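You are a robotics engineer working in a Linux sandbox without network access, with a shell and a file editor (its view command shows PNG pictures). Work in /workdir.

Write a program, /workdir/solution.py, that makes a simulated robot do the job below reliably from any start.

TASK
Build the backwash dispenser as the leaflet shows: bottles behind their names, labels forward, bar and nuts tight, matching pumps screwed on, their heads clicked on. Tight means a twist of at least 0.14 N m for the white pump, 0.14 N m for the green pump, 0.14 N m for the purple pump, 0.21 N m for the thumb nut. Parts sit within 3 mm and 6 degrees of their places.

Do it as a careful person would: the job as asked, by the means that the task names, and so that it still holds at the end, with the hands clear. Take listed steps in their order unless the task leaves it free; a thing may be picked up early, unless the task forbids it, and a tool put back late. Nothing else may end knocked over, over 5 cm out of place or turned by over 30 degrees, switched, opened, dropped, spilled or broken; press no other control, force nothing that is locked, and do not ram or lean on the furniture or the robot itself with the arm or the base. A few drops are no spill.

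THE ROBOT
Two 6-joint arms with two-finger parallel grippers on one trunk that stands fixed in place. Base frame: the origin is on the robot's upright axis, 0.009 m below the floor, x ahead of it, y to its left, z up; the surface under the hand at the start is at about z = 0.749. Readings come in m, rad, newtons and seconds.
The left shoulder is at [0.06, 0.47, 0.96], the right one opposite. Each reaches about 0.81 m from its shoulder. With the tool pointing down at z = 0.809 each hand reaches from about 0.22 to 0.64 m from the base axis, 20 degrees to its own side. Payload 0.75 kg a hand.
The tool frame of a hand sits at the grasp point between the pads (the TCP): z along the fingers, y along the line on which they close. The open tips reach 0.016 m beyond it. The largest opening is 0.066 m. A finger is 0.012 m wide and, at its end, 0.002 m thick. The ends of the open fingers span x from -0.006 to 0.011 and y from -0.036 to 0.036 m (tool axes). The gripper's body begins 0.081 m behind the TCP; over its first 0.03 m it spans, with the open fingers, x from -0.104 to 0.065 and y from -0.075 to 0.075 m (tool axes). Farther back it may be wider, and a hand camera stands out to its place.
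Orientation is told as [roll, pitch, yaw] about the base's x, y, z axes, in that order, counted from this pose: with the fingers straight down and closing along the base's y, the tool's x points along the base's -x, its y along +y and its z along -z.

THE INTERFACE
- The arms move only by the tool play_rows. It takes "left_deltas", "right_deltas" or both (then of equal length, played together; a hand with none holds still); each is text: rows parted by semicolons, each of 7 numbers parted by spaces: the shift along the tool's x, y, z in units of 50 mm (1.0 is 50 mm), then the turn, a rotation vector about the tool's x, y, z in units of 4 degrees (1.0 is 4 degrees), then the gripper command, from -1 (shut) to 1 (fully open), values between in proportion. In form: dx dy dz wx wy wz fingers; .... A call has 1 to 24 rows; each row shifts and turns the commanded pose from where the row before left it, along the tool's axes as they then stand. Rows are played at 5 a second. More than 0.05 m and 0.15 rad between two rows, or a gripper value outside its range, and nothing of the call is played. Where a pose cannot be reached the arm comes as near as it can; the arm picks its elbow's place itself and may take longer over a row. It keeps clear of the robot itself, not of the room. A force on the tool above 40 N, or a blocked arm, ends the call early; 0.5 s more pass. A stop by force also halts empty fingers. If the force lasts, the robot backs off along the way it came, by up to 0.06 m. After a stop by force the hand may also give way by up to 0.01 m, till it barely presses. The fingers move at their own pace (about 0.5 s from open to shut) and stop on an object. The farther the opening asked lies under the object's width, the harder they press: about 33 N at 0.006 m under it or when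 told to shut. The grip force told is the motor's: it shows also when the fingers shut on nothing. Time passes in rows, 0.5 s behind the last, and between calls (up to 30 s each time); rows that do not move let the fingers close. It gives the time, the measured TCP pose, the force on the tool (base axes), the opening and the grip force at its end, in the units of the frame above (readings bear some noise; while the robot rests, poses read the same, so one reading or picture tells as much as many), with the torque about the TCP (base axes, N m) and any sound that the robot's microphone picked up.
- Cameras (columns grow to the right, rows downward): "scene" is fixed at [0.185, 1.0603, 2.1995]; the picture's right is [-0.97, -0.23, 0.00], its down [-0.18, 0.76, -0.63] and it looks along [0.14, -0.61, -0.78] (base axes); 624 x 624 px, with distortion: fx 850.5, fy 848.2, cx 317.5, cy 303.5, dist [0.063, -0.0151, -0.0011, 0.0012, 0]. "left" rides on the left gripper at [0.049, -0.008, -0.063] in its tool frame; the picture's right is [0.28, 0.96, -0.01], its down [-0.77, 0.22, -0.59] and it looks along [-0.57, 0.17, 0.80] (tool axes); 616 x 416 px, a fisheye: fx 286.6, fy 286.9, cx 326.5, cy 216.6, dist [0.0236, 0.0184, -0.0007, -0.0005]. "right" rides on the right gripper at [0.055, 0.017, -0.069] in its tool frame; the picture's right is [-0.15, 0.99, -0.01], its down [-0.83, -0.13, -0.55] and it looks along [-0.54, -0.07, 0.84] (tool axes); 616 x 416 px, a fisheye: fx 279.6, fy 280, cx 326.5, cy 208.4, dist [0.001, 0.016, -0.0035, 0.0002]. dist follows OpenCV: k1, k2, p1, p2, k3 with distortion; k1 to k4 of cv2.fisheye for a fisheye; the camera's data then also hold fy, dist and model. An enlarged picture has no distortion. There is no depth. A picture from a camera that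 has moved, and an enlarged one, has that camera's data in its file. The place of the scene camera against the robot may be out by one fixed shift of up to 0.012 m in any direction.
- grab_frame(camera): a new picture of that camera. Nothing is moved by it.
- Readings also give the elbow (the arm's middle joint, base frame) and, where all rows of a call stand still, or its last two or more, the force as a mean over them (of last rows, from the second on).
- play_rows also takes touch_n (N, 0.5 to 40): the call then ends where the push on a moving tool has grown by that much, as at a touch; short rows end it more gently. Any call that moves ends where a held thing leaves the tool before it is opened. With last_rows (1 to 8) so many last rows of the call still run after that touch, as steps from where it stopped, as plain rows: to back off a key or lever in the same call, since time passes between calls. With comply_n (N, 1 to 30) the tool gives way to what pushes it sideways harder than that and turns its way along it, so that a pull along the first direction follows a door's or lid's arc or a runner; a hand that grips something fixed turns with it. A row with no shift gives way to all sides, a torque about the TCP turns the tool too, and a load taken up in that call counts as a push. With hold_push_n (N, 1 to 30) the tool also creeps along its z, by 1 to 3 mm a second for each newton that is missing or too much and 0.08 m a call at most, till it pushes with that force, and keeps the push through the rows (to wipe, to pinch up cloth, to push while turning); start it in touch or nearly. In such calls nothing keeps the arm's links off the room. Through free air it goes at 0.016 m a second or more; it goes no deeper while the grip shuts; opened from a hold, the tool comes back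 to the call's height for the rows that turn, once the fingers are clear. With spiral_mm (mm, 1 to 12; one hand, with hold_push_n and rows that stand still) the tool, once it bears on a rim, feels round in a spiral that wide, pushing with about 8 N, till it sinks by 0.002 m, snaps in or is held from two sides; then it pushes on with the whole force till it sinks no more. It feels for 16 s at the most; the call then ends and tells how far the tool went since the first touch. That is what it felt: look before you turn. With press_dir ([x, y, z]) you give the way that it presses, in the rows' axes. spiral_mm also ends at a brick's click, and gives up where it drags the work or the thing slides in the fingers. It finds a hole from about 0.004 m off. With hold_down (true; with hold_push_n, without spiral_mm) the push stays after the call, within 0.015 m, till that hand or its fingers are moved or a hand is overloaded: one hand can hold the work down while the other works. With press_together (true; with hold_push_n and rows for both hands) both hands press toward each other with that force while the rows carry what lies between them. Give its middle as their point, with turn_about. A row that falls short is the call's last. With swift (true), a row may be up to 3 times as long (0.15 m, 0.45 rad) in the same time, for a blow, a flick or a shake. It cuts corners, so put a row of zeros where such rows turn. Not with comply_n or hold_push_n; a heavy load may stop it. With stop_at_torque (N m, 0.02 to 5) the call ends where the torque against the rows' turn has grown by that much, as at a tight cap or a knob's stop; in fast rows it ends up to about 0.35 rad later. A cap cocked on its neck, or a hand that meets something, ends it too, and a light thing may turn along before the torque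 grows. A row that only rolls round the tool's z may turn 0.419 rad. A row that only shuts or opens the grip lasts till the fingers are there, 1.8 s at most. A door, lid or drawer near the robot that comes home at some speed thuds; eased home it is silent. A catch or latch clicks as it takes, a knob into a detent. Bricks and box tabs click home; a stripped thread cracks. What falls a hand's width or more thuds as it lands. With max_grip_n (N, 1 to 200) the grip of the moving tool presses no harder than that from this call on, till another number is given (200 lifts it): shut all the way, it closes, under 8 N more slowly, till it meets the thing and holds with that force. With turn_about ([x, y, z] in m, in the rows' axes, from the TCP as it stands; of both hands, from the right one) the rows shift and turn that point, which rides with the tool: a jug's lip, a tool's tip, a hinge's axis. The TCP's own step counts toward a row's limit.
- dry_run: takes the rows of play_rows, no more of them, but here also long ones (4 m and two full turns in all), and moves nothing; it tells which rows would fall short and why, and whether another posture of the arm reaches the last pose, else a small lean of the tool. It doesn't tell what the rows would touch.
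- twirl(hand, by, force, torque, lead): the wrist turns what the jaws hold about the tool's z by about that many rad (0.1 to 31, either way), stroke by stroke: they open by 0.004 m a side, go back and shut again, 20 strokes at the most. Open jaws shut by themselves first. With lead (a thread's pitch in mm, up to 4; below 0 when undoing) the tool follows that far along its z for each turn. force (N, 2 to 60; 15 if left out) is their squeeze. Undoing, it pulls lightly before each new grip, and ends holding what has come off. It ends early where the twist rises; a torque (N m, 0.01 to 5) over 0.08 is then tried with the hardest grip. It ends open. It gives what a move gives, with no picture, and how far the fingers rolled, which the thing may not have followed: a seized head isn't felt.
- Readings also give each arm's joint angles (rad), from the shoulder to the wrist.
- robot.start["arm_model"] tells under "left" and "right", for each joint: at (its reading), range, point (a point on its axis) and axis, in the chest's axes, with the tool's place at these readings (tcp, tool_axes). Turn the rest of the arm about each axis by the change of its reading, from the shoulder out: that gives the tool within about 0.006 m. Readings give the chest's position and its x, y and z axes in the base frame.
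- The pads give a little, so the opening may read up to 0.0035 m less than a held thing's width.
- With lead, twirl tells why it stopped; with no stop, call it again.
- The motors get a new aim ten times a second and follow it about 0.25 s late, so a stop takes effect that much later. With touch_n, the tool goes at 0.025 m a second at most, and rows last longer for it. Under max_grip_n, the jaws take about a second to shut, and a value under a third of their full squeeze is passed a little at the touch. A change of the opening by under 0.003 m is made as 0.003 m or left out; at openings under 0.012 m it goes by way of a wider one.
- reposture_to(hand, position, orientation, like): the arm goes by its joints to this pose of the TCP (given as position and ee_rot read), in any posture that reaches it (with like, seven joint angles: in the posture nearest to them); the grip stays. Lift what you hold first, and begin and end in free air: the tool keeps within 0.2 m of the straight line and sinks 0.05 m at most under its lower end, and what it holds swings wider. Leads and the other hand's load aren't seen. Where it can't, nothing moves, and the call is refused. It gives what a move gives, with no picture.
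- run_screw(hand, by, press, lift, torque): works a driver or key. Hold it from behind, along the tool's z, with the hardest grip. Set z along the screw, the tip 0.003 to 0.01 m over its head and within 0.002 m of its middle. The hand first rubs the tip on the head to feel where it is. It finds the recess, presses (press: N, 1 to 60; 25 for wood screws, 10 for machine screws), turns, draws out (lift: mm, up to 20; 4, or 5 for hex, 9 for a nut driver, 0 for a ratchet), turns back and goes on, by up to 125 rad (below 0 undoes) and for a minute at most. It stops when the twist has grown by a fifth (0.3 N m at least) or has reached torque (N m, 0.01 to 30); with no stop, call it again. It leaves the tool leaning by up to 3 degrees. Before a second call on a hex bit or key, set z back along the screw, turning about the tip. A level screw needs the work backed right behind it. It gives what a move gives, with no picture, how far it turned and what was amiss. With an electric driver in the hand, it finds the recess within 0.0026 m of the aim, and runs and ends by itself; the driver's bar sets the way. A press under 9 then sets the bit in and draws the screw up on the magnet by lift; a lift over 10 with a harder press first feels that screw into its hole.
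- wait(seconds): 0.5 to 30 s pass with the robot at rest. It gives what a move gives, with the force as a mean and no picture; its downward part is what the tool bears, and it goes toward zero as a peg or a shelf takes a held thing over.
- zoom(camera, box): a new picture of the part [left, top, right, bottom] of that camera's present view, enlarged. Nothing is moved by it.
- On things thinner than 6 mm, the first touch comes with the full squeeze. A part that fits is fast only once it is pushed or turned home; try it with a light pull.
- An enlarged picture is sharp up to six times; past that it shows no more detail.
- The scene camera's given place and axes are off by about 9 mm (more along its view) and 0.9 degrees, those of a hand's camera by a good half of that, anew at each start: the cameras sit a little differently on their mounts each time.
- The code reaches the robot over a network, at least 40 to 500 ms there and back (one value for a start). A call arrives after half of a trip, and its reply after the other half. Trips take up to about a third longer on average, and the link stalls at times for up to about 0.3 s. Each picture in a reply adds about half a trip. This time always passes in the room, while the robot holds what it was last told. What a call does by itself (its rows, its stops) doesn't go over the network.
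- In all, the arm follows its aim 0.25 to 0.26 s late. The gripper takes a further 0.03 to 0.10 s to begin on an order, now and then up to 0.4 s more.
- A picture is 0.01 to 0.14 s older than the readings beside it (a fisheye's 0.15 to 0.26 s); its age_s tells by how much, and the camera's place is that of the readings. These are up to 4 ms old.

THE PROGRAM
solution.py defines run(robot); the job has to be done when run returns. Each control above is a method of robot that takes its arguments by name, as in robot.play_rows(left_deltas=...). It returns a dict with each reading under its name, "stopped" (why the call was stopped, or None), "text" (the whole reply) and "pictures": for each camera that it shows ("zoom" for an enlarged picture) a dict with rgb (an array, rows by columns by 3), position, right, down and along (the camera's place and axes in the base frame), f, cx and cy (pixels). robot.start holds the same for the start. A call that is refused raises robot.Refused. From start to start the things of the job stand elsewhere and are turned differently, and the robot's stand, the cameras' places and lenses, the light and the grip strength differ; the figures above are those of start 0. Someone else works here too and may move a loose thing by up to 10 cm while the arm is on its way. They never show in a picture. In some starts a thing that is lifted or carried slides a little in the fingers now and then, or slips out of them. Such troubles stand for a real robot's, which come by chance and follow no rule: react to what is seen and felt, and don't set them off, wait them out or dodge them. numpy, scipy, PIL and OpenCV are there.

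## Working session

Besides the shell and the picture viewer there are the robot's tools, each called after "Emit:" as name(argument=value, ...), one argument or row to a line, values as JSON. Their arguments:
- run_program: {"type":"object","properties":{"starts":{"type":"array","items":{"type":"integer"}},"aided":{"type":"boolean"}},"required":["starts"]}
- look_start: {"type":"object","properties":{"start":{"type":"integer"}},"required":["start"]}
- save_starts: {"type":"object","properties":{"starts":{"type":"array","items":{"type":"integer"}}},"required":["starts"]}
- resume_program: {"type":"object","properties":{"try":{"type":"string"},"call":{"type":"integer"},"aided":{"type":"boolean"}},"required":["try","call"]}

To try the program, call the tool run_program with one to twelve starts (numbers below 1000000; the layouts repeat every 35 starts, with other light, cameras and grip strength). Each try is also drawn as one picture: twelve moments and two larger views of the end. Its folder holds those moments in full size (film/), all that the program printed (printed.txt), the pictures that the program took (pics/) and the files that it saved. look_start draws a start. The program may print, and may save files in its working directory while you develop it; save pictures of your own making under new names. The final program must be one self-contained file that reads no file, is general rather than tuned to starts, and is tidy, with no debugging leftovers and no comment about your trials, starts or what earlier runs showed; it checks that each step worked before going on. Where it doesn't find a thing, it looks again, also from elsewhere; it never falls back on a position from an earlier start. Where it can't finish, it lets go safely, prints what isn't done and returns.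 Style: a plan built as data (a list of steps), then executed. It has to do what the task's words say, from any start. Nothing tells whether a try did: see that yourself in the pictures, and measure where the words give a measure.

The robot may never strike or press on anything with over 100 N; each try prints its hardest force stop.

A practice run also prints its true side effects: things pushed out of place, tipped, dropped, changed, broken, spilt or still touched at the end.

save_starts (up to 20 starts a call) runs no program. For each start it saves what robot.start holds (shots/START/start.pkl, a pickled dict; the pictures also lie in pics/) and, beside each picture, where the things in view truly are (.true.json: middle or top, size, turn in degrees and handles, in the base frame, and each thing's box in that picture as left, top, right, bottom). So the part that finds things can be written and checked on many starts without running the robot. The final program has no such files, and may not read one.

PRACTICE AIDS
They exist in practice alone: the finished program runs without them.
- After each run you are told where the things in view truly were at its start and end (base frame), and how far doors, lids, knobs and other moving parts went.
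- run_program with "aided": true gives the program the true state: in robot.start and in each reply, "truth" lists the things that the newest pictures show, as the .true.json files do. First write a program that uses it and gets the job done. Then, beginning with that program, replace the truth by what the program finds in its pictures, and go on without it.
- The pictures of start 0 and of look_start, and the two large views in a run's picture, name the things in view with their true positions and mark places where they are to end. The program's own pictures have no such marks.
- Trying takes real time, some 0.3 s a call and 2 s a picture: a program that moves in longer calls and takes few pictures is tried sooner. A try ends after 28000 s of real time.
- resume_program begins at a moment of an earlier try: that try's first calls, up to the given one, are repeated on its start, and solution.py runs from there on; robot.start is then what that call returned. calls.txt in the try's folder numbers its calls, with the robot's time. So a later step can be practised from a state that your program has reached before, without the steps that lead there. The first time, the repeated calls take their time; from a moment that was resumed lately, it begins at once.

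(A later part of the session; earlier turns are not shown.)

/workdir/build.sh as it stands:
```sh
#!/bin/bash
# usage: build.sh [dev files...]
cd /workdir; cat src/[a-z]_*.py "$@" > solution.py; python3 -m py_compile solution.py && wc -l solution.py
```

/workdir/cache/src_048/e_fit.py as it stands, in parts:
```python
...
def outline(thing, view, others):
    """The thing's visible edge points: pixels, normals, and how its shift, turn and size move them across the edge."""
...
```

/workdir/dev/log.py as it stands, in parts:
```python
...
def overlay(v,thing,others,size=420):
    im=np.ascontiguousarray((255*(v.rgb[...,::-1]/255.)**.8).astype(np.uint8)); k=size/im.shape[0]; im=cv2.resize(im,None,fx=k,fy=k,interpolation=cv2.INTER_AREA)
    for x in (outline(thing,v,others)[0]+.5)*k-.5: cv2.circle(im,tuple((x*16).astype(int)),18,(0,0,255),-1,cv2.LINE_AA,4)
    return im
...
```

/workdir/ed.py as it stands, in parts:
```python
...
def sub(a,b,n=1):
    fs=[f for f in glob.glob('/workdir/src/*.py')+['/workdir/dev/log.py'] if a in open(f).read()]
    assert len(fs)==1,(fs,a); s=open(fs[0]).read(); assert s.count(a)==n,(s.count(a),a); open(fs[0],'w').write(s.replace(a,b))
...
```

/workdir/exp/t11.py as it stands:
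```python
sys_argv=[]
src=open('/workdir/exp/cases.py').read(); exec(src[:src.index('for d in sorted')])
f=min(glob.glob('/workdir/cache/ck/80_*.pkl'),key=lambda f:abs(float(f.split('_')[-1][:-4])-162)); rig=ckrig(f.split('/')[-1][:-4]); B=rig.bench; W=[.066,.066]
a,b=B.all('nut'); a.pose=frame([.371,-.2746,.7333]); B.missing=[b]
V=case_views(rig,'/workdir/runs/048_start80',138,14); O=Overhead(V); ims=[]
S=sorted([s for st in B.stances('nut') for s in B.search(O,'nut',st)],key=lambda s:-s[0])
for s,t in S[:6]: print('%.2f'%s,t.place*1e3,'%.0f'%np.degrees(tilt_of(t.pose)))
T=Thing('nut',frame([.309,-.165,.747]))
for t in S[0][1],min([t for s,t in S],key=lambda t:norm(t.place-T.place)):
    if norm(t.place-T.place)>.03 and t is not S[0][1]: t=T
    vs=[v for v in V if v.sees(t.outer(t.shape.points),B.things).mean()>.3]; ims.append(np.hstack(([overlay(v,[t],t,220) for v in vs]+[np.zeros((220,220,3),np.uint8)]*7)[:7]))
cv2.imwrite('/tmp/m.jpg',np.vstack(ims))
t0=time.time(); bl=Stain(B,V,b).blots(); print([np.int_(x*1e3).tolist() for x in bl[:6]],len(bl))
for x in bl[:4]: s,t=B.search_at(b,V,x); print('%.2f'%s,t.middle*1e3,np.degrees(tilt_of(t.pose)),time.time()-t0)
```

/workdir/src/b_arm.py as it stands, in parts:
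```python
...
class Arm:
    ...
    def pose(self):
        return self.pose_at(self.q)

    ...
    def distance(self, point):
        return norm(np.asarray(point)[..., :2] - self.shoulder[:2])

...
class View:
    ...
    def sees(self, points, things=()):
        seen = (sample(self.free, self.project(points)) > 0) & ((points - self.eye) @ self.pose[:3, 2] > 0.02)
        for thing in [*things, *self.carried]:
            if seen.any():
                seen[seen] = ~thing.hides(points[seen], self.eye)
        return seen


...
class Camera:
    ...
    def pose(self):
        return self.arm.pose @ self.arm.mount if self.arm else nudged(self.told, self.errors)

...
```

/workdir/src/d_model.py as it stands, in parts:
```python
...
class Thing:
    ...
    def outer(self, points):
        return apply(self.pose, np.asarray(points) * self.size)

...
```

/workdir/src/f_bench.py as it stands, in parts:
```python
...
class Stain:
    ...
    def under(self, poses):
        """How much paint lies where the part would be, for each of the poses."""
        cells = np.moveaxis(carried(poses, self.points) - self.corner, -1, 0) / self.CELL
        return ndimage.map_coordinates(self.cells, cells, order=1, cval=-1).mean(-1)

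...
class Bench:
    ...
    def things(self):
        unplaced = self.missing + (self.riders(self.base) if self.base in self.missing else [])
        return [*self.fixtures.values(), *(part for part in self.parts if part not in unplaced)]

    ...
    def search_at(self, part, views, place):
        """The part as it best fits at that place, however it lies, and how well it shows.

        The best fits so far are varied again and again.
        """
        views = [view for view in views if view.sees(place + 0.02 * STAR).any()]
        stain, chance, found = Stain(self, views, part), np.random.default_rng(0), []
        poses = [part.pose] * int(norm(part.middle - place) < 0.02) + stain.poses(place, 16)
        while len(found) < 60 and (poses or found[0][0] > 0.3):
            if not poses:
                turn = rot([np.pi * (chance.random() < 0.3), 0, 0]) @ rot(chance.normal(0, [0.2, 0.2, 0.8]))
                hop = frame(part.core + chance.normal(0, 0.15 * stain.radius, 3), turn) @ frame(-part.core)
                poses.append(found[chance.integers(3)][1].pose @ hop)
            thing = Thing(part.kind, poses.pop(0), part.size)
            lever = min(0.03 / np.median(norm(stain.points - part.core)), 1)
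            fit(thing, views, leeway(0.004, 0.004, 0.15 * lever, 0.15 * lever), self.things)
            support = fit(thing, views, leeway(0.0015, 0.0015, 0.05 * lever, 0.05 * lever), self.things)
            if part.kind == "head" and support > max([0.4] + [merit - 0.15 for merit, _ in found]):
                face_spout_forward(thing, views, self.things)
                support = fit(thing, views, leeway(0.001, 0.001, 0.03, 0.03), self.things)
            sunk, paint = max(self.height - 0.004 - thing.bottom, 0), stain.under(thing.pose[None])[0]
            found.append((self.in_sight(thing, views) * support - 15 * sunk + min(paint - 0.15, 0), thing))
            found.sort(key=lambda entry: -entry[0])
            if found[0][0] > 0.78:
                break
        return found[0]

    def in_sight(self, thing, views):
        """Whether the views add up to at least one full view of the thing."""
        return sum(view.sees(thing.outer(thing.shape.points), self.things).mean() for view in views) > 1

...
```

```bash
cd /workdir && cat dev/log.py; cat sumlog.py; cat lg
```

```text
# ======================= dev only
import pickle,os,re,time,glob,traceback
np.set_printoptions(precision=1,suppress=True,linewidth=220)
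LOG=open('log.txt','w',buffering=1); G=dict(n=0,t=0,pic=0,rig=None,truth={},im=0,trace=None)
def log(*a): print('%d/%.0f'%(G['n'],G['t']),*a,file=LOG)
def start_no(): return int(re.search(r'start(\d+)',os.getcwd()).group(1))
def txt(r): return ' | '.join(l for l in r['text'].split('\n') if l and not re.match(r'(left|right)[_ ]|chest|t:|stops so far',l))
LAST={}; TRAIL=[]
def watch():
    TRAIL.append((G['n'],G['truth']))
    for t in G['truth']:
        n=t['name']; c=np.array(t['centre'])
        if n=='thumb nut':
            L=LAST.setdefault(n,[])
            if not any(norm(c-x)<.005 for x in L):
                if len(L)>=2 and G.get('busy')!='nut': log('   MOVED nut',c*1e3,t['tilt'])
                L.append(c)
            continue
        b=G.get('busy','?').split()
        if n in LAST and norm(c-LAST[n][0])>.005 and not(b[0] in n and n.endswith(b[-1])): log('   MOVED',n,(c-LAST[n][0])*1e3,'yaw',t['yaw']-LAST[n][1],'tilt',t['tilt'],'since',LAST[n][2])
        LAST[n]=c,t['yaw'],G['n']
class Spy:
    def __init__(s,r): s.r=r; s.start=r.start
    def __getattr__(s,k):
        f=getattr(s.r,k)
        if k=='Refused': return f
        def g(**kw):
            G['n']+=1; r=f(**kw); G['t']=r.get('t',G['t'])
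            if k in('play_rows','wait') and txt(r): log('   !!',txt(r)[:230])
            if 'truth' in r: T=r['truth']; G['truth']=T['things'] if isinstance(T,dict) else T
            if 'truth' in r and k=='zoom': watch()
            return r
        return g
def tr(thing):
    c=[t for t in G['truth'] if (thing.colour or '') in t['name'] and t['name'].endswith(thing.kind)]
    if not c or thing.pose is None: return ''
    t=min(c,key=lambda t:norm(np.array(t['centre'])-thing.place)); return 'T%s y%d t%d'%(np.int_(np.array(t['centre'])*1e3),t['yaw'],t['tilt'])
def ps(P): return '%s y%.1f t%.1f'%(P[:3,3]*1e3,np.degrees(yaw_of(P)),np.degrees(tilt_of(P)))
def overlay(v,thing,others,size=420):
    im=np.ascontiguousarray((255*(v.rgb[...,::-1]/255.)**.8).astype(np.uint8)); k=size/im.shape[0]; im=cv2.resize(im,None,fx=k,fy=k,interpolation=cv2.INTER_AREA)
    for x in (outline(thing,v,others)[0]+.5)*k-.5: cv2.circle(im,tuple((x*16).astype(int)),18,(0,0,255),-1,cv2.LINE_AA,4)
    return im
_fit=fit
def fit(thing,views,spread,others=()):
    s=_fit(thing,views,spread,others); G['fit']=(s,thing,others); return s
def patch(o,name):
    old=getattr(o,name) if o else globals()[name]
    def deco(f):
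        w=lambda *a,**k:f(old,*a,**k)
        setattr(o,name,w) if o else globals().__setitem__(name,w)
    return deco
@patch(Bench,'refit')
def _(old,self,thing,views,spread,*a,**k):
    P=thing.pose; ok=old(self,thing,views,spread,*a,**k); s,t,others=G['fit']; G['im']+=1
    log('  fit#%d'%G['im'],thing,'%.2f'%s,'' if ok else 'NO',gap(P,t.pose)*1e3,ps(t.pose),tr(thing))
    try: cv2.imwrite('f%03d.jpg'%G['im'],np.hstack([overlay(v,t,others) for v in views[:3]]))
    except Exception as e: log('overlay',e)
    return ok
@patch(Arm,'nudge')
def _(old,self,key,shift,*a,**k):
    r=old(self,key,shift,*a,**k)
    if G['trace'] is not None: e=(apply(self.pose,key)-G['target'])*1e3; G['trace'].append('%.1f/%.1f'%(norm(e[:2]),e[2]))
    return r
@patch(Arm,'lower')
def _(old,self,key,target,mouth,*a,**k):
    e=(apply(self.pose,key)-target)*1e3; G['trace']=['%.1f/%.1f'%(norm(e[:2]),e[2])]; G['target']=target
    try: return old(self,key,target,mouth,*a,**k)
    finally: log('  lower m%.1f'%(mouth*1e3),*G['trace'],'F',self.force); G['trace']=None
@patch(Rig,'route')
def _(old,self,arm,goal):
    r=old(self,arm,goal)
    if G.get('routes'): log('  route',arm.hand,*[np.int_(arm.pose_at(q)[:3,3]*1e3) for q in r])
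    return r
@patch(Rig,'survey')
def _(old,self,*parts):
    G['fresh']=1; log(' look_for',*map(str,parts)); P={t:t.pose for t in self.bench.parts}
    try: return old(self,*parts)
    finally:
        for t in self.bench.parts:
            if t.pose is not None and t.kind!='stud' and (P[t] is None or np.abs(P[t]-t.pose)[:3,3].max()>.003): log('   found',t,ps(t.pose),'s%.3f'%t.size)
@patch(None,'pick')
def _(old,rig,thing,leg):
    G['busy']='?'; T=thing.pose@leg.grip; log(' pick',thing,leg.arm.hand,'lean %.1f cost %.1f'%(np.pi-tilt_of(T),leg.cost),'r %.2f->%.2f'%(leg.arm.distance(thing.place),leg.arm.distance(leg.goal[:3,3])),'to',ps(leg.goal)); return old(rig,thing,leg)
@patch(None,'grasp')
def _(old,arm,thing):
    G['busy']=str(thing)
    try: return old(arm,thing)
    finally: log('  grasp w%.1f g%.0f'%(arm.width*1e3,arm.reply[arm.hand+'_grasp_force']),arm.pose[:3,3]*1e3,tr(thing))
@patch(None,'is_seated')
def _(old,rig,arm,thing,*a):
    r=old(rig,arm,thing,*a); log('  seated',thing,r,seat_offset(thing)*1e3); return r
@patch(None,'roll')
def _(old,arm,angle,*a,**k):
    q=arm.q[5]; r=old(arm,angle,*a,**k); m=arm.reply[arm.hand+'_wrist_torque'][2]
    if arm.held: log('  yawfix %.1f'%(angle*1e3))
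    if angle>1: log('  roll %.2f M%.2f'%(abs(arm.q[5]-q),m),arm.pose[:3,3]*1e3)
    G.setdefault('felt',[]).append(m); return r
@patch(None,'twist_up')
def _(old,*a):
    G['felt']=[]; r=old(*a); log('  twist',*G['felt']); return r
@patch(None,'tow')
def _(old,rig,pull): G['busy']='base'; log(' tow',pull.end,pull.start*1e3,pull.goal*1e3); return old(rig,pull)
@patch(None,'colours_of_names')
def _(old,base,side,views,things):
    r=old(base,side,views,things); log('  names',side,[greenness(p,views,things) for p in name_plates(base,side)],r)
    im=views[-1].rgb[...,::-1].copy()
    for x in views[-1].project(name_plates(base,side).reshape(-1,3)): cv2.circle(im,tuple(x.astype(int)),1,(0,0,255),-1)
    cv2.imwrite('names%d.jpg'%side,im); return r
RAW=[]
@patch(Arm,'lead_after')
def _(old,self,asked,moved): RAW.append((G['n'],self.hand=='left',*self.q,*asked,*moved,*self.force)); return old(self,asked,moved)
@patch(Arm,'slide')
def _(old,self,shift,pace=.003,**k):
    P=self.pose; r=old(self,shift,pace,**k)
    if pace>.005 and self.fingers<-.9 and not self.held: log('   pull',shift*1e3,gap(P,self.pose)[:3]*1e3,'F',self.force,'w%.1f'%(self.width*1e3))
    return r
@patch(None,'is_home')
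def _(old,rig,arm,thing,*a):
    r=old(rig,arm,thing,*a); log('  home',thing,r,seat_offset(thing)*1e3); return r
@patch(None,'recover')
def _(old,rig):
    try: return old(rig)
    except Exception as e: log('EXC in recover',type(e).__name__,e); raise
def state(rig,k=0):
    B=rig.bench
    return dict(k=k,n=G['n'],arms=[(a.errors,a.told_mount,a.lead,a.fingers) for a in rig.arms],scene=rig.scene.errors,B=(B.height,B.size,B.edges),missing=[B.parts.index(t) for t in B.missing],
      fix={n:(t.pose,t.size,t.shape.__dict__) for n,t in B.fixtures.items()},parts=[{**t.__dict__,'shape':None,'host':t.host and B.parts.index(t.host)} for t in B.parts])
def checkpoint(rig,k): pickle.dump(state(rig,k),open('/workdir/cache/ck/%d_%.1f.pkl'%(start_no(),G['t']),'wb'))
@patch(Bench,'search_at')
def _(old,B,part,views,place):
    dump(views,'at',part=B.parts.index(part),place=place); t0=time.process_time(); s,t=old(B,part,views,place); t.colour=part.colour; G['im']+=1
    log('  search#%d'%G['im'],part,place*1e3,'v%d %.2f'%(len(views),s),ps(t.pose),tr(t),'%.0fs'%(time.process_time()-t0))
    cv2.imwrite('f%03d.jpg'%G['im'],np.hstack([overlay(v,t,B.things) for v in views[-4:]])); return s,t
@patch(Bench,'confirm')
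def _(old,B,views,*a):
    if B.is_known: dump(views,'sv')
    return old(B,views,*a)
@patch(None,'righting_leg')
def _(old,rig,thing): dump([],'rl',part=rig.bench.parts.index(thing)); return old(rig,thing)
def dump(views,tag,**extra):
        T={}
        for k,tr_ in TRAIL[-max(len(views),1):]:
            for x in tr_: T[x['name'],tuple(np.round(x['centre'],2))*('nut' in x['name'])]=x
        V=[dict(jpg=cv2.imencode('.jpg',v.rgb,[1,98])[1],**{k:x for k,x in v.__dict__.items() if k in('f','centre','pose','tool','opening','blinds')}) for v in views]
        pickle.dump({**state(G['rig']),'views':V,'truth':list(T.values()),**extra},open('/workdir/cache/rc/%s_%d_%s.pkl'%(os.getcwd().split('/')[-1].replace('start',''),G['n'],tag),'wb'))
@patch(Rig,'__init__')
def _(old,rig,robot):
    old(rig,robot); G['rig']=rig; D=G.get('ck')
    if D:
        B=rig.bench
        for a,x in zip(rig.arms,D['arms']): a.errors,a.told_mount,a.lead,a.fingers=x
        rig.scene.errors=D['scene']; B.height,B.size,B.edges=D['B']; B.missing=[]
        for n,(P,s,d) in D['fix'].items(): sh=Shape(); sh.__dict__.update(d); B.fixtures[n]=Thing(n,P,s,sh)
        for t,d in zip(B.parts,D['parts']): t.__dict__.update({**d,'shape':t.shape,'host':None if d['host'] is None else B.parts[d['host']]})
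def judge(robot):
    T=robot.grab_frame(camera='scene').get('truth')
    if not T: return
    T=G['truth']; b=[t for t in T if t['name']=='dispenser base'][0]; s=b['size'][0]/.31; B=frame(b['centre'][:2]+[b['foot_top_z'][0]],rot_z(np.radians(b['yaw'])))
    for t in sorted(T,key=lambda t:t['name'].split()[-1]):
        k=t['name'].split()[-1]; top={'bottle':130,'bar':109,'nut':122.7,'pump':151.2,'head':163.7}.get(k)
        if top: p=apply(inverse(B),t['centre'][:2]+[t['foot_top_z'][1]])*1e3/s; log('J',t['name'],p-[0,0,top],'%d'%wrap(t['yaw']-b['yaw'],360),t['tilt'])
_run=run
def run(robot):
    robot=Spy(robot); k0=0; G['t']=robot.start['t']
    if robot.start['t']>1:
        f=min(glob.glob('/workdir/cache/ck/%d_*.pkl'%start_no()),key=lambda f:abs(float(f.split('_')[-1][:-4])-robot.start['t']))
        G['ck']=pickle.load(open(f,'rb')); k0=G['ck']['k']; G['n']=G['ck']['n']; log('resume',f)
        robot.start={**robot.start,**robot.wait(seconds=.5)}
        robot.start['pictures']={c:robot.grab_frame(camera=c)['pictures'][c] for c in HANDS+('scene',)}
    def wrapped(k,st):
        def f(rig,*a):
            if k<k0 or k>=G.get('stop',99): return
            if k and not any(x.held for x in rig.arms) and not rig.bench.missing: checkpoint(rig,k)
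            log('STEP',k,st.text,'cpu%.0f'%time.process_time())
            try: return st.action(rig,*a)
            except Exception as e: log('EXC',type(e).__name__,e); raise
        return st._replace(action=f)
    PLAN[:]=[wrapped(k,st) for k,st in enumerate(PLAN)]
    try: _run(robot)
    except Exception: log(traceback.format_exc()); print(traceback.format_exc()[-300:])
    judge(robot); np.save('raw.npy',np.array(RAW)); pickle.dump(TRAIL,open('trail.pkl','wb'))
import sys,glob,re,numpy as np
for d in sorted(glob.glob('/workdir/runs/%s_start*'%sys.argv[1]),key=lambda d:int(d.split('start')[-1])):
    L=[re.sub(' +',' ',l.rstrip()) for l in open(d+'/log.txt')]
    J=[l for l in L if ' J ' in l]; bad=[]
    for l in J:
        n=l.split(' J ')[1].split(' [')[0]; v=np.array(l.split('[')[1].split(']')[0].split(),float); y,t=map(float,l.split(']')[1].split()); k=n.split()[-1]
        x=min(abs(abs(v[0])-a) for a in ((138,) if k=='nut' else (0,) if k=='bar' else (0,75)))
        yy=abs((y+90)%180-90) if k=='bar' else abs(y) if k in('bottle','head') else 0
        if x>2 or abs(v[1]+(11.2 if k=='head' else 0))>2 or abs(v[2])>1.7 or yy>3 or t>3: bad.append('%s %s y%d t%d'%(k,v,y,t))
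    steps=[l for l in L if 'STEP' in l]
    print('==',d.split('start')[-1],L[-1].split()[0],steps[-1].split('STEP')[1][:40] if steps else '','J%d'%len(J),'BAD %d %s'%(len(bad),bad[:1] if len(bad)>3 else bad) if bad else 'ok')
    seen={}
    for l in L:
        l=re.sub(r'stops so far[^|]*\|? ?|; the commanded.*|stopped in row \d+ | Setback','',l)
        if re.search(sys.argv[2] if len(sys.argv)>2 else r'EXC|MOVED|Error|!! (?!\(\w+ hand\): the torque|heard: snap).',l): a,b=l.split(' ',1); seen.setdefault(b[:90],[]).append(a.split('/')[0])
    for b,a in list(seen.items())[:9]: print('   ',','.join(a[:5]),b)
#!/bin/bash
# lg run start from to [grep]
awk -F/ -v a=$3 -v b=$4 '$1>=a && $1<=b' /workdir/runs/$1_start$2/log.txt | grep -v 'stops so far[^|]*$' | sed -E 's/ +/ /g; s/\[ /[/g; s/ \]/]/g; s/stops so far[^|]*\| //; s/; the commanded.*//; s/^([0-9]+)\/[0-9]+/\1/' | grep -E "${5:-.}" | cut -c1-${W:-190} | head -${N:-40}
```

```bash
cd /workdir && cat src/d_model.py
```

```text
# ---------------------------------------------------------------- shapes

class Shape:
    """The edges and solids of a thing at its nominal size, in its own frame. Built from millimetres."""

    def __init__(self):
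        self.points, self.tangents, self.radii = np.zeros((0, 3)), np.zeros((0, 3)), np.zeros(0)
        self.boxes, self.rods = [], []

    def add(self, points, tangents, radius=0.0):
        self.points = np.vstack([self.points, points / 1000])
        self.tangents = np.vstack([self.tangents, np.broadcast_to(unit(tangents), points.shape)])
        self.radii = np.append(self.radii, np.full(len(points), radius / 1000))
        return self

    def line(self, a, b, count, radius=0.0):
        a, b = np.array(a, float), np.array(b, float)
        return self.add(a + (b - a) * (np.arange(count)[:, None] + 0.7) / (count + 0.4), b - a, radius)

    def rectangle(self, x, half_x, half_y, z, spacing, corner=0.0):
        for side in (-1, 1):
            self.line([x - half_x + corner, side * half_y, z], [x + half_x - corner, side * half_y, z],
                      round(2 * half_x / spacing))
            self.line([x + side * half_x, corner - half_y, z], [x + side * half_x, half_y - corner, z],
                      round(2 * half_y / spacing))
        return self

    def circle(self, x, radius, z, count):
        around = np.array([heading(a) for a in np.arange(count) * 2 * np.pi / count])
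        return self.add(around * radius + [x, 0, z], np.cross(UP, around))

    def box(self, low, high):
        self.boxes.append((np.array(low) / 1000, np.array(high) / 1000))
        return self

    def rod(self, x, radius, bottom, top, count=0):
        """An upright cylinder, with count points on each side of its outline."""
        self.rods.append(np.array([x, radius, bottom, top]) / 1000)
        return self.line([x, 0, bottom], [x, 0, top], count, radius).line([x, 0, bottom], [x, 0, top], count, -radius)

    def join(self, other, x, z):
        """Take in another shape, with its origin at x and z."""
        shift = np.array([x, 0, z]) / 1000
        self.boxes += [(low + shift, high + shift) for low, high in other.boxes]
        self.rods += [rod + shift[[0, 1, 2, 2]] for rod in other.rods]
        return self.add(1000 * (other.points + shift), other.tangents, 1000 * other.radii)

    def edges(self, eye):
        """The edge points. Those of round surfaces lie on the outline that is seen from eye."""
        across = np.cross(self.tangents, eye - self.points)
        sine = np.minimum(np.abs(self.radii) / np.maximum(norm(across), 1e-6), 1)[:, None]
        across = unit(across)
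        return self.points + np.abs(self.radii[:, None]) * sine * np.cross(across, self.tangents) \
            + self.radii[:, None] * np.sqrt(1 - sine ** 2) * across

    def hides(self, points, eye, grow):
        """Which points have one of the solids, grown by grow, between them and eye."""
        way = eye - points
        way[np.abs(way) < 1e-9] = 1e-9
        hidden = np.zeros(len(points), bool)
        for low, high in self.boxes:
            a, b = (low - grow - points) / way, (high + grow - points) / way
            hidden |= np.maximum(np.minimum(a, b).max(1), 0) < np.minimum(np.maximum(a, b).min(1), 1)
        flat = np.sum(way[:, :2] ** 2, 1)
        for x, radius, bottom, top in self.rods:
            off = points[:, :2] - [x, 0]
            nearest = -np.sum(off * way[:, :2], 1) / flat
            half = np.sqrt(np.maximum(nearest ** 2 - (np.sum(off ** 2, 1) - (radius + grow) ** 2) / flat, 0))
            a, b = (bottom - grow - points[:, 2]) / way[:, 2], (top + grow - points[:, 2]) / way[:, 2]
            hidden |= np.maximum(np.maximum(nearest - half, np.minimum(a, b)), 0) \
                < np.minimum(np.minimum(nearest + half, np.maximum(a, b)), 1)
        return hidden

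    @cached_property
    def hulls(self):
        """For each solid, points that span it."""
        ring = np.array([heading(angle) for angle in np.arange(8) * np.pi / 4])
        return [np.array(list(itertools.product(*zip(low, high)))) for low, high in self.boxes] \
            + [np.vstack([radius * ring + [x, 0, z] for z in ends]) for x, radius, *ends in self.rods]

    def depth(self, up):
        """How far the shape reaches below its origin, if that direction is up."""
        aside = 10 * unit(np.cross(up, UP) + [1e-6, 0, 0])
        return -np.min(np.vstack([self.edges(aside), *self.hulls]) @ up)

    def distance(self, points):
        """How far each point is from the nearest solid, counted up to 0.1 m."""
        corners = np.vstack(self.hulls)
        near = np.all((points > corners.min(0) - 0.1) & (points < corners.max(0) + 0.1), -1)
        distances, points = np.full(near.shape, 0.1), points[near]
        outside = [np.maximum(low - points, points - high) for low, high in self.boxes]
        outside += [np.stack([norm(points[:, :2] - [x, 0]) - radius, bottom - points[:, 2], points[:, 2] - top], 1)
                    for x, radius, bottom, top in self.rods]
        distances[near] = np.min([norm(np.maximum(d, 0)) for d in outside], axis=0, initial=0.1)
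        return distances


PITCH, POST, BAR_SEAT, STUD_TOP = 75.0, 138.0, 103.0, 121.0  # on the base, in millimetres


def base_shape():
    shape = Shape().rectangle(0, 111.6, 35.9, 31.9, 7).box([-111.6, -35.9, 0], [111.6, 35.9, 31.9])
    shape.rectangle(0, 154.5, 41.8, 11.4, 14).box([-155, -42, 0], [155, 42, 11.4])
    for slot in (-1, 0, 1):
        shape.rectangle(slot * PITCH, 26.9, 26.9, 31.9, 7)
    for x in (-POST, POST):
        shape.rod(x, 7, 11.4, BAR_SEAT, 10).circle(x, 7, BAR_SEAT, 10)
        shape.rod(x, 2.95, BAR_SEAT, STUD_TOP - 1.6, 5).circle(x, 2, STUD_TOP, 8)
    return shape


def bottle_shape():
    shape = Shape().box([-26.2, -21.8, 4], [26.2, 21.8, 85]).box([-21.8, -26.2, 4], [21.8, 26.2, 85])
    shape.box([-21.8, -21.8, 0], [21.8, 21.8, 89.4]).rod(0, 11.85, 90, 116.5, 8).rod(0, 10.7, 116, 117.9)
    for x, y, radius in itertools.product((-21.8, 21.8), (-21.8, 21.8), (-4, 4)):
        shape.line([x, y, 4], [x, y, 85], 10, radius)
        shape.line([x, y, 4], [-y, x, 4], 10, radius).line([x, y, 85], [-y, x, 85], 10, radius)
    shape.circle(0, 11.95, 90.3, 16).circle(0, 12, 106, 24)
    return shape.circle(0, 9.35, 117.9, 28).circle(0, 10.7, 117.9, 20)


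def loaded_base_shape():
    shape = base_shape()
    for slot in (-1, 0, 1):
        shape.join(bottle_shape(), slot * PITCH, KINDS["bottle"].sits_at)
    return shape


def bar_shape():
    shape = Shape().rectangle(0, 152, 21, 6, 8).box([-152, -21, 0], [152, 21, 6])
    for slot in (-1, 0, 1):
        shape.circle(slot * PITCH, 13.5, 6, 24)
    return shape.circle(-POST, 3.5, 6, 8).circle(POST, 3.5, 6, 8)


def nut_shape():
    shape = Shape().rod(0, 7, 0, 3.8).rod(0, 13.5, 3.8, 12.9, 3).circle(0, 13.4, 3.8, 24).circle(0, 13.4, 12.9, 24)
    return shape.circle(0, 12.96, 13.7, 32).circle(0, 3.3, 13.7, 20).circle(0, 7, 0, 24).circle(0, 3.3, 0, 16)


def pump_shape():
    shape = Shape().rod(0, 2, -85, -20, 8).rod(0, 5, -20, 0)
    shape.rod(0, 16.2, 0, 16, 5).circle(0, 16, 0.2, 24).circle(0, 15.7, 17.2, 30)
    shape.rod(0, 6.5, 17.2, 25.2, 3).circle(0, 6.5, 17.2, 8).circle(0, 6.5, 25.2, 12)
    return shape.rod(0, 3.35, 25.2, 32.9, 4).circle(0, 3.35, 25.2, 10).circle(0, 3.35, 32.9, 8).circle(0, 2.6, 34.2, 12)


def head_shape():
    shape = Shape().rod(0, 12.6, 16, 20).circle(0, 12.58, 20, 30).rod(0, 10.8, 0, 16, 6).circle(0, 10.8, 0, 20)
    for side in (-1, 1):
        shape.line([0, -14, 16.7], [0, -28, 16.7], 10, 2.9 * side)
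    return shape.box([-2.3, -34, 14], [2.3, -10, 18.6]).circle(0, 4, 0, 12)


def stud_shape():
    return Shape().rod(0, 2.98, 0, 10.4, 9).circle(0, 2.98, 10.4, 12).circle(0, 2, 12, 16)


# The shape; the turn after which its edges look the same (0: round); the share of them that a survey bears out;
# in millimetres, the height of its bulk's middle over its foot, of its foot over the table where it waits, and of
# its foot over that of the thing that it is mounted on; the other ways in which it can come to rest on the table,
# each as a turn about its own axis and a tilt.
Kind = namedtuple("Kind", "shape period shows core_at waits_at sits_at falls")
KINDS = {
    "base": Kind(base_shape(), np.pi, 0.5, 16, 0, None, []),
    "stud": Kind(stud_shape(), 0, None, 6, None, 109, []),
    "bottle": Kind(bottle_shape(), np.pi / 2, 0.5, 48, 0, 12, [(0, np.pi / 2)]),
    "bar": Kind(bar_shape(), np.pi, 0.62, 3, 12, BAR_SEAT, [(0, 0)]),
    "pump": Kind(pump_shape(), 0, 0.48, 9, 100, 105, [(0, np.pi / 2)]),
    "head": Kind(head_shape(), 2 * np.pi, 0.57, 11, 0, 25.3, [(0.3, 1.48), (np.pi - 0.3, 1.48), (0, np.pi)]),
    "nut": Kind(nut_shape(), 0, 0.61, 8.7, 0, 0, [(0, np.pi / 2), (0, np.pi)]),
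}


def resting(kind, size, turn, tilt):
    """The pose of a thing that rests on the table, turned and tilted so, against the place under its foot."""
    axes = rot([0, tilt, 0]) @ rot_z(turn)
    return frame(UP * size * KINDS[kind].shape.depth(axes[2]), axes)


class Thing:
    """A thing's frame has its origin at the foot and z up; the front is toward -y."""

    def __init__(self, kind, pose=None, size=1.0, shape=None, colour=None):
        self.kind, self.pose, self.size, self.colour = kind, pose, size, colour
        self.shape = shape or KINDS[kind].shape
        self.host, self.along = None, 0.0  # what it goes on, and where along that
        self.mounted, self.engaged = False, False  # whether it is on, and whether its thread or catch may have taken
        self.label_found, self.taken_from = False, None

    def __str__(self):
        return f"{self.colour} {self.kind}" if self.colour else self.kind

    @property
    def place(self):
        return self.pose[:3, 3]

    @property
    def core(self):
        """The middle of its bulk, in its own frame."""
        return UP * KINDS[self.kind].core_at * self.size / 1000

    @property
    def middle(self):
        return apply(self.pose, self.core)

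    @property
    def seat(self):
        return self.host.at(self.along, 0, KINDS[self.kind].sits_at)

    @property
    def bottom(self):
        return self.place[2] - self.size * self.shape.depth(self.pose[2, :3])

    @property
    def has_fallen(self):
        return tilt_of(self.pose) > 0.8

    @property
    def is_over_seat(self):
        return self.host is not None and norm(gap(self.seat, self.pose)[:2]) < 0.025

    def at(self, x, y, z):
        """The frame at a place on the thing, given in millimetres of its nominal size."""
        return self.pose @ frame(np.array([x, y, z]) * self.size / 1000)

    def outer(self, points):
        return apply(self.pose, np.asarray(points) * self.size)

    def inner(self, points):
        return apply(inverse(self.pose), points) / self.size

    def hides(self, points, eye):
        return self.shape.hides(self.inner(points), self.inner(eye), -0.0006)

    def distance(self, points):
        return self.shape.distance(self.inner(points)) * self.size
```

```bash
cd /workdir && timeout 500 python3 exp/t11.py
```

```text
0.51 [ 186.5 -323.2  746.4] 89
0.47 [ 185.9 -303.7  746.4] 92
0.46 [172.9  18.2 746.3] 97
0.45 [ 185.3 -296.6  744.2] 87
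0.44 [173.7  -3.6 746.6] 96
0.43 [175.1 -29.7 746.3] 97
[[310, -167, 745], [510, 20, 749], [526, -167, 741], [322, 16, 753], [194, -39, 777], [445, -315, 745]] 45
0.67 [ 307.8 -166.3  746. ] 90.36922426840925 7.6034767627716064
0.73 [501.3  12.  751.8] 68.77197207388107 15.9505136013031
0.39 [ 522.  -160.3  739.5] 121.14544564353443 28.033846616744995
0.76 [317.2  21.6 741.5] 79.05633228293121 34.01403522491455
```

```bash
cd /workdir && cat src/e_fit.py | sed -n 1,95p; cat >> exp/t11.py <<'E'
ims=[]
for x in bl[:4]:
    s,t=B.search_at(b,V,x); P=t.outer(t.shape.points); print('%.2f'%s,'inside %.2f'%np.mean(np.min([o.distance(P) for o in B.things],0)==0),[round(v.sees(P,B.things).mean(),2) for v in V],[len(outline(t,v,B.things)[0]) for v in V])
    vs=[v for v in V if v.sees(P,B.things).mean()>.1]; ims.append(np.hstack(([overlay(v,[t],t,160) for v in vs]+[np.zeros((160,160,3),np.uint8)]*7)[:7]))
cv2.imwrite('/tmp/m.jpg',np.vstack(ims))
E
sed -i '/^for x in bl\[:4\]: s,t/d' exp/t11.py; timeout 500 python3 exp/t11.py | tail -4
```

```text
# ---------------------------------------------------------------- fitting shapes to pictures

FAINT = 0.02  # the step in log brightness per pixel that counts as half an edge
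DRAWS = np.random.default_rng(0).standard_normal((1500, 7))
DRAWS[0] = 0


def outline(thing, view, others):
    """The thing's visible edge points: pixels, normals, and how its shift, turn and size move them across the edge."""
    local = thing.shape.edges(thing.inner(view.eye))
    points = thing.outer(local)
    seen = view.sees(points, [thing, *others])
    points = points[seen]
    pixels = view.project(points)
    along = unit(view.project(thing.outer(local + 1e-4 * thing.shape.tangents)[seen]) - pixels)
    normals = along[:, ::-1] * [1, -1]
    depth = (points - view.eye) @ view.pose[:3, 2]
    slope = np.c_[normals * view.f, -np.sum(normals * (pixels - view.centre), 1)] @ view.pose[:3, :3].T / depth[:, None]
    lever = points - thing.place
    return pixels, normals, np.c_[slope, np.cross(lever, slope), np.sum(lever * slope, 1)]


def edge_profiles(view, pixels, normals, reach):
    """The strength of edges that run square to each normal, at whole pixels from -reach to reach."""
    offsets = np.arange(-reach - 1, reach + 2)
    grid = pixels[:, None, None] + normals[:, None, None] * offsets[:, None, None] \
        + (normals[:, ::-1] * [1, -1])[:, None, None] * np.array([-1, 1])[:, None]
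    values = sample(view.log, grid)
    middle = values[:, :, 0] + values[:, :, 1]
    across, along = norm(middle[:, 2:] - middle[:, :-2]) / 4, norm(values[:, 1:-1, 0] - values[:, 1:-1, 1]) / 2
    return np.maximum(across - along, 0)


def nearest_edges(view, pixels, normals, reach):
    """How far along each normal the likeliest edge lies, and how clear it is (0 to 1)."""
    strength = edge_profiles(view, pixels, normals, reach + 1)
    before, middle, after = strength[:, :-2], strength[:, 1:-1], strength[:, 2:]
    offsets = np.arange(-reach, reach + 1)
    merit = np.sqrt(middle) * ((middle >= before) & (middle > after)) * np.exp(-(offsets / (reach + 1)) ** 2)
    at = np.arange(len(pixels)), merit.argmax(1)
    fine = 0.5 * (after[at] - before[at]) / np.maximum(2 * middle[at] - before[at] - after[at], 1e-6)
    clear = middle[at] ** 2 / (middle[at] ** 2 + FAINT ** 2) * (merit[at] > 0)
    return offsets[at[1]] + np.clip(fine, -0.5, 0.5), clear


def leeway(across, height, yaw=0.0, tilt=0.0, size=0.0):
    return np.diag([across, across, height, tilt, tilt, yaw, size])


def fit(thing, views, spread, others=()):
    """Move the thing, within about spread, to where its edges lie on those in the views.

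    Gives the share of its visible edges that the views bear out.
    """
    pose, size = thing.pose, thing.size
    others = [other for other in others if other is not thing and norm(other.place - pose[:3, 3]) < 0.3]

    def outlines(amounts):
        change = spread @ amounts
        thing.pose, thing.size = nudged(pose, change[:6]), size * (1 + change[6])
        found = [(view, *outline(thing, view, others)) for view in views]
        return [entry for entry in found if len(entry[1]) >= 12]

    amounts = np.zeros(7)
    found = outlines(amounts)
    views = [entry[0] for entry in found]
    if not views:
        return 0.0
    every = sum(len(entry[1]) for entry in found) // 300 + 1
    effect = np.vstack([entry[3][::every] for entry in found]) @ spread
    doubt = np.median(norm(effect))
    reach = int(np.clip(4 * doubt, 6, 80))
    profiles = np.vstack([edge_profiles(v, pixels[::every], normals[::every], reach) for v, pixels, normals, _ in found])
    profiles = profiles / (profiles + 2 * FAINT)
    votes = np.concatenate([np.full(len(entry[1][::every]), sum(norm(v.eye - entry[0].eye) < 0.001 for v in views) ** -0.7)
                            for entry in found])
    votes = votes / votes.sum()
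    trials, scatter = 1.3 * DRAWS, np.eye(7)
    for _ in range(6):
        merit = ndimage.gaussian_filter1d(profiles, max(0.25 * np.median(norm(effect @ scatter)), 0.5), axis=1)
        columns = np.clip(trials @ effect.T + reach + 0.5, 0, 2 * reach).astype(int)
        best = trials[np.argsort(0.001 * np.sum(trials ** 2, 1) - merit[np.arange(len(merit)), columns] @ votes)[:20]]
        scatter = 0.6 * np.linalg.cholesky(np.cov(best.T) + 1e-4 * np.eye(7))
        trials = np.repeat(best, len(DRAWS) // 20, axis=0) + DRAWS @ scatter.T
    amounts = best[0]
    support = 0.0
    for width in (0.0012, 0.0008, 0.0006, 0.0005, 0.0005):
        normal, pull, borne, expected = np.eye(7), -amounts, 0.0, 1e-9
        for view, pixels, normals, effect in outlines(amounts):
            detail = np.median(norm(effect[:, :3]))
            offset, clear = nearest_edges(view, pixels, normals, 2 + int(width * detail))
            noise = 0.5 + 0.25 * width * detail
            weight = clear / (1 + (offset / noise) ** 2) / (1.5 * noise) ** 2
0.67 inside 0.00 [np.float64(0.0), np.float64(0.0), np.float64(0.0), np.float64(0.0), np.float64(0.0), np.float64(0.0), np.float64(0.0), np.float64(1.0), np.float64(0.92), np.float64(1.0), np.float64(0.0), np.float64(0.0), np.float64(0.0), np.float64(0.0)] [0, 0, 0, 0, 0, 0, 0, 98, 94, 103, 0, 0, 0, 0]
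0.73 inside 0.49 [np.float64(0.01), np.float64(0.53), np.float64(0.51), np.float64(0.09), np.float64(0.0), np.float64(0.0), np.float64(0.43), np.float64(0.09), np.float64(0.0), np.float64(0.36), np.float64(0.0), np.float64(0.0), np.float64(0.39), np.float64(0.0)] [1, 77, 75, 13, 0, 0, 63, 13, 0, 52, 0, 0, 57, 0]
0.39 inside 0.23 [np.float64(0.0), np.float64(0.0), np.float64(0.0), np.float64(0.28), np.float64(0.77), np.float64(0.77), np.float64(0.18), np.float64(0.06), np.float64(0.0), np.float64(0.0), np.float64(0.0), np.float64(0.77), np.float64(0.77), np.float64(0.0)] [0, 0, 0, 34, 79, 93, 27, 9, 0, 0, 0, 108, 108, 0]
0.76 inside 0.08 [np.float64(0.0), np.float64(0.0), np.float64(0.0), np.float64(0.56), np.float64(0.0), np.float64(0.0), np.float64(0.0), np.float64(0.56), np.float64(0.0), np.float64(0.46), np.float64(0.0), np.float64(0.0), np.float64(0.0), np.float64(0.0)] [0, 0, 0, 82, 0, 0, 0, 82, 0, 67, 0, 0, 0, 0]
```

View /tmp/m.jpg

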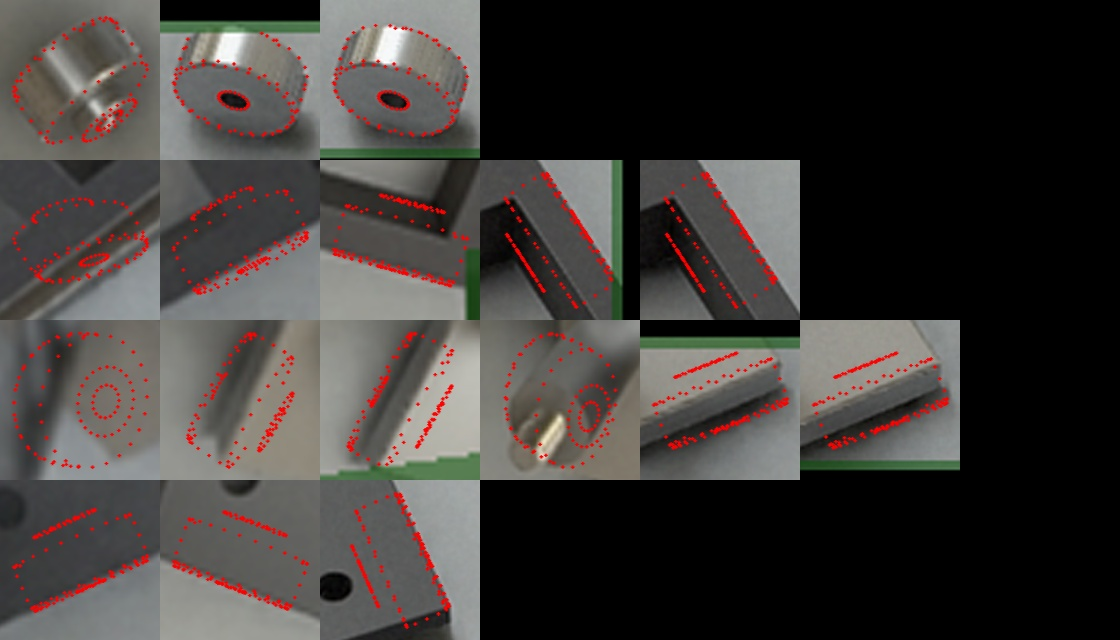

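```bash
cd /workdir && cat > /tmp/e.py <<'E'
from ed import *
sub('''            sunk, paint = max(self.height - 0.004 - thing.bottom, 0), stain.under(thing.pose[None])[0]
            found.append((self.in_sight(thing, views) * support - 15 * sunk + min(paint - 0.15, 0), thing))
''','''            paint = stain.under(thing.pose[None])[0]
            found.append((self.in_sight(thing, views) * support - self.overlap(thing) + min(paint - 0.15, 0), thing))
''')
sub('''    def in_sight(self, thing, views):
''','''    def overlap(self, thing):
        """About what share of the thing would be inside the table or inside other things."""
        inside = np.any([other.distance(thing.outer(thing.shape.points)) == 0 for other in self.things], 0)
        return inside.mean() + 15 * max(self.height - 0.004 - thing.bottom, 0)

    def in_sight(self, thing, views):
''')
E
PYTHONPATH=. python3 /tmp/e.py; cat ed.py; cat exp/t9.py; ./build.sh dev/log.py dev/slip.py; ls cache/rc | head; df -h /workdir | tail -1
```

```text
import glob
def sub(a,b,n=1):
    fs=[f for f in glob.glob('/workdir/src/*.py')+['/workdir/dev/log.py'] if a in open(f).read()]
    assert len(fs)==1,(fs,a); s=open(fs[0]).read(); assert s.count(a)==n,(s.count(a),a); open(fs[0],'w').write(s.replace(a,b))
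def between(a,z,b):
    fs=[f for f in glob.glob('/workdir/src/*.py')+['/workdir/dev/log.py'] if a in open(f).read()]
    assert len(fs)==1,(fs,a); s=open(fs[0]).read(); i=s.index(a); j=s.index(z,i) if z else len(s); open(fs[0],'w').write(s[:i]+b+s[j:])
exec(open('/workdir/exp/ck.py').read())
import re
for i,(name,g) in enumerate(allcases()):
    if i%2!=int(sys.argv[1]) or len(sys.argv)>2 and not re.search(sys.argv[2],name): continue
    rig,p,V,T=g(); B=rig.bench; t0=time.time(); bl=Stain(B,V,p).blots(); d=[norm(b-T['centre']) for b in bl]
    k=next((k for k,x in enumerate(d) if x<(.055 if p.kind=='pump' else .03)),None); out=''
    if k is not None: s,t=B.search_at(p,V,bl[k]); out='%.2f err %.0f tilt %.0f'%(s,1e3*norm(t.outer(MID[p.kind])-T['centre']),np.degrees(tilt_of(t.pose)))
    print(name,p,'t',T['tilt'],'rank',k,'of',len(bl),out,'%.0fs'%(time.time()-t0),flush=True)
2793 solution.py
/dev/vda        252G  9.9G   72G  13% /
```

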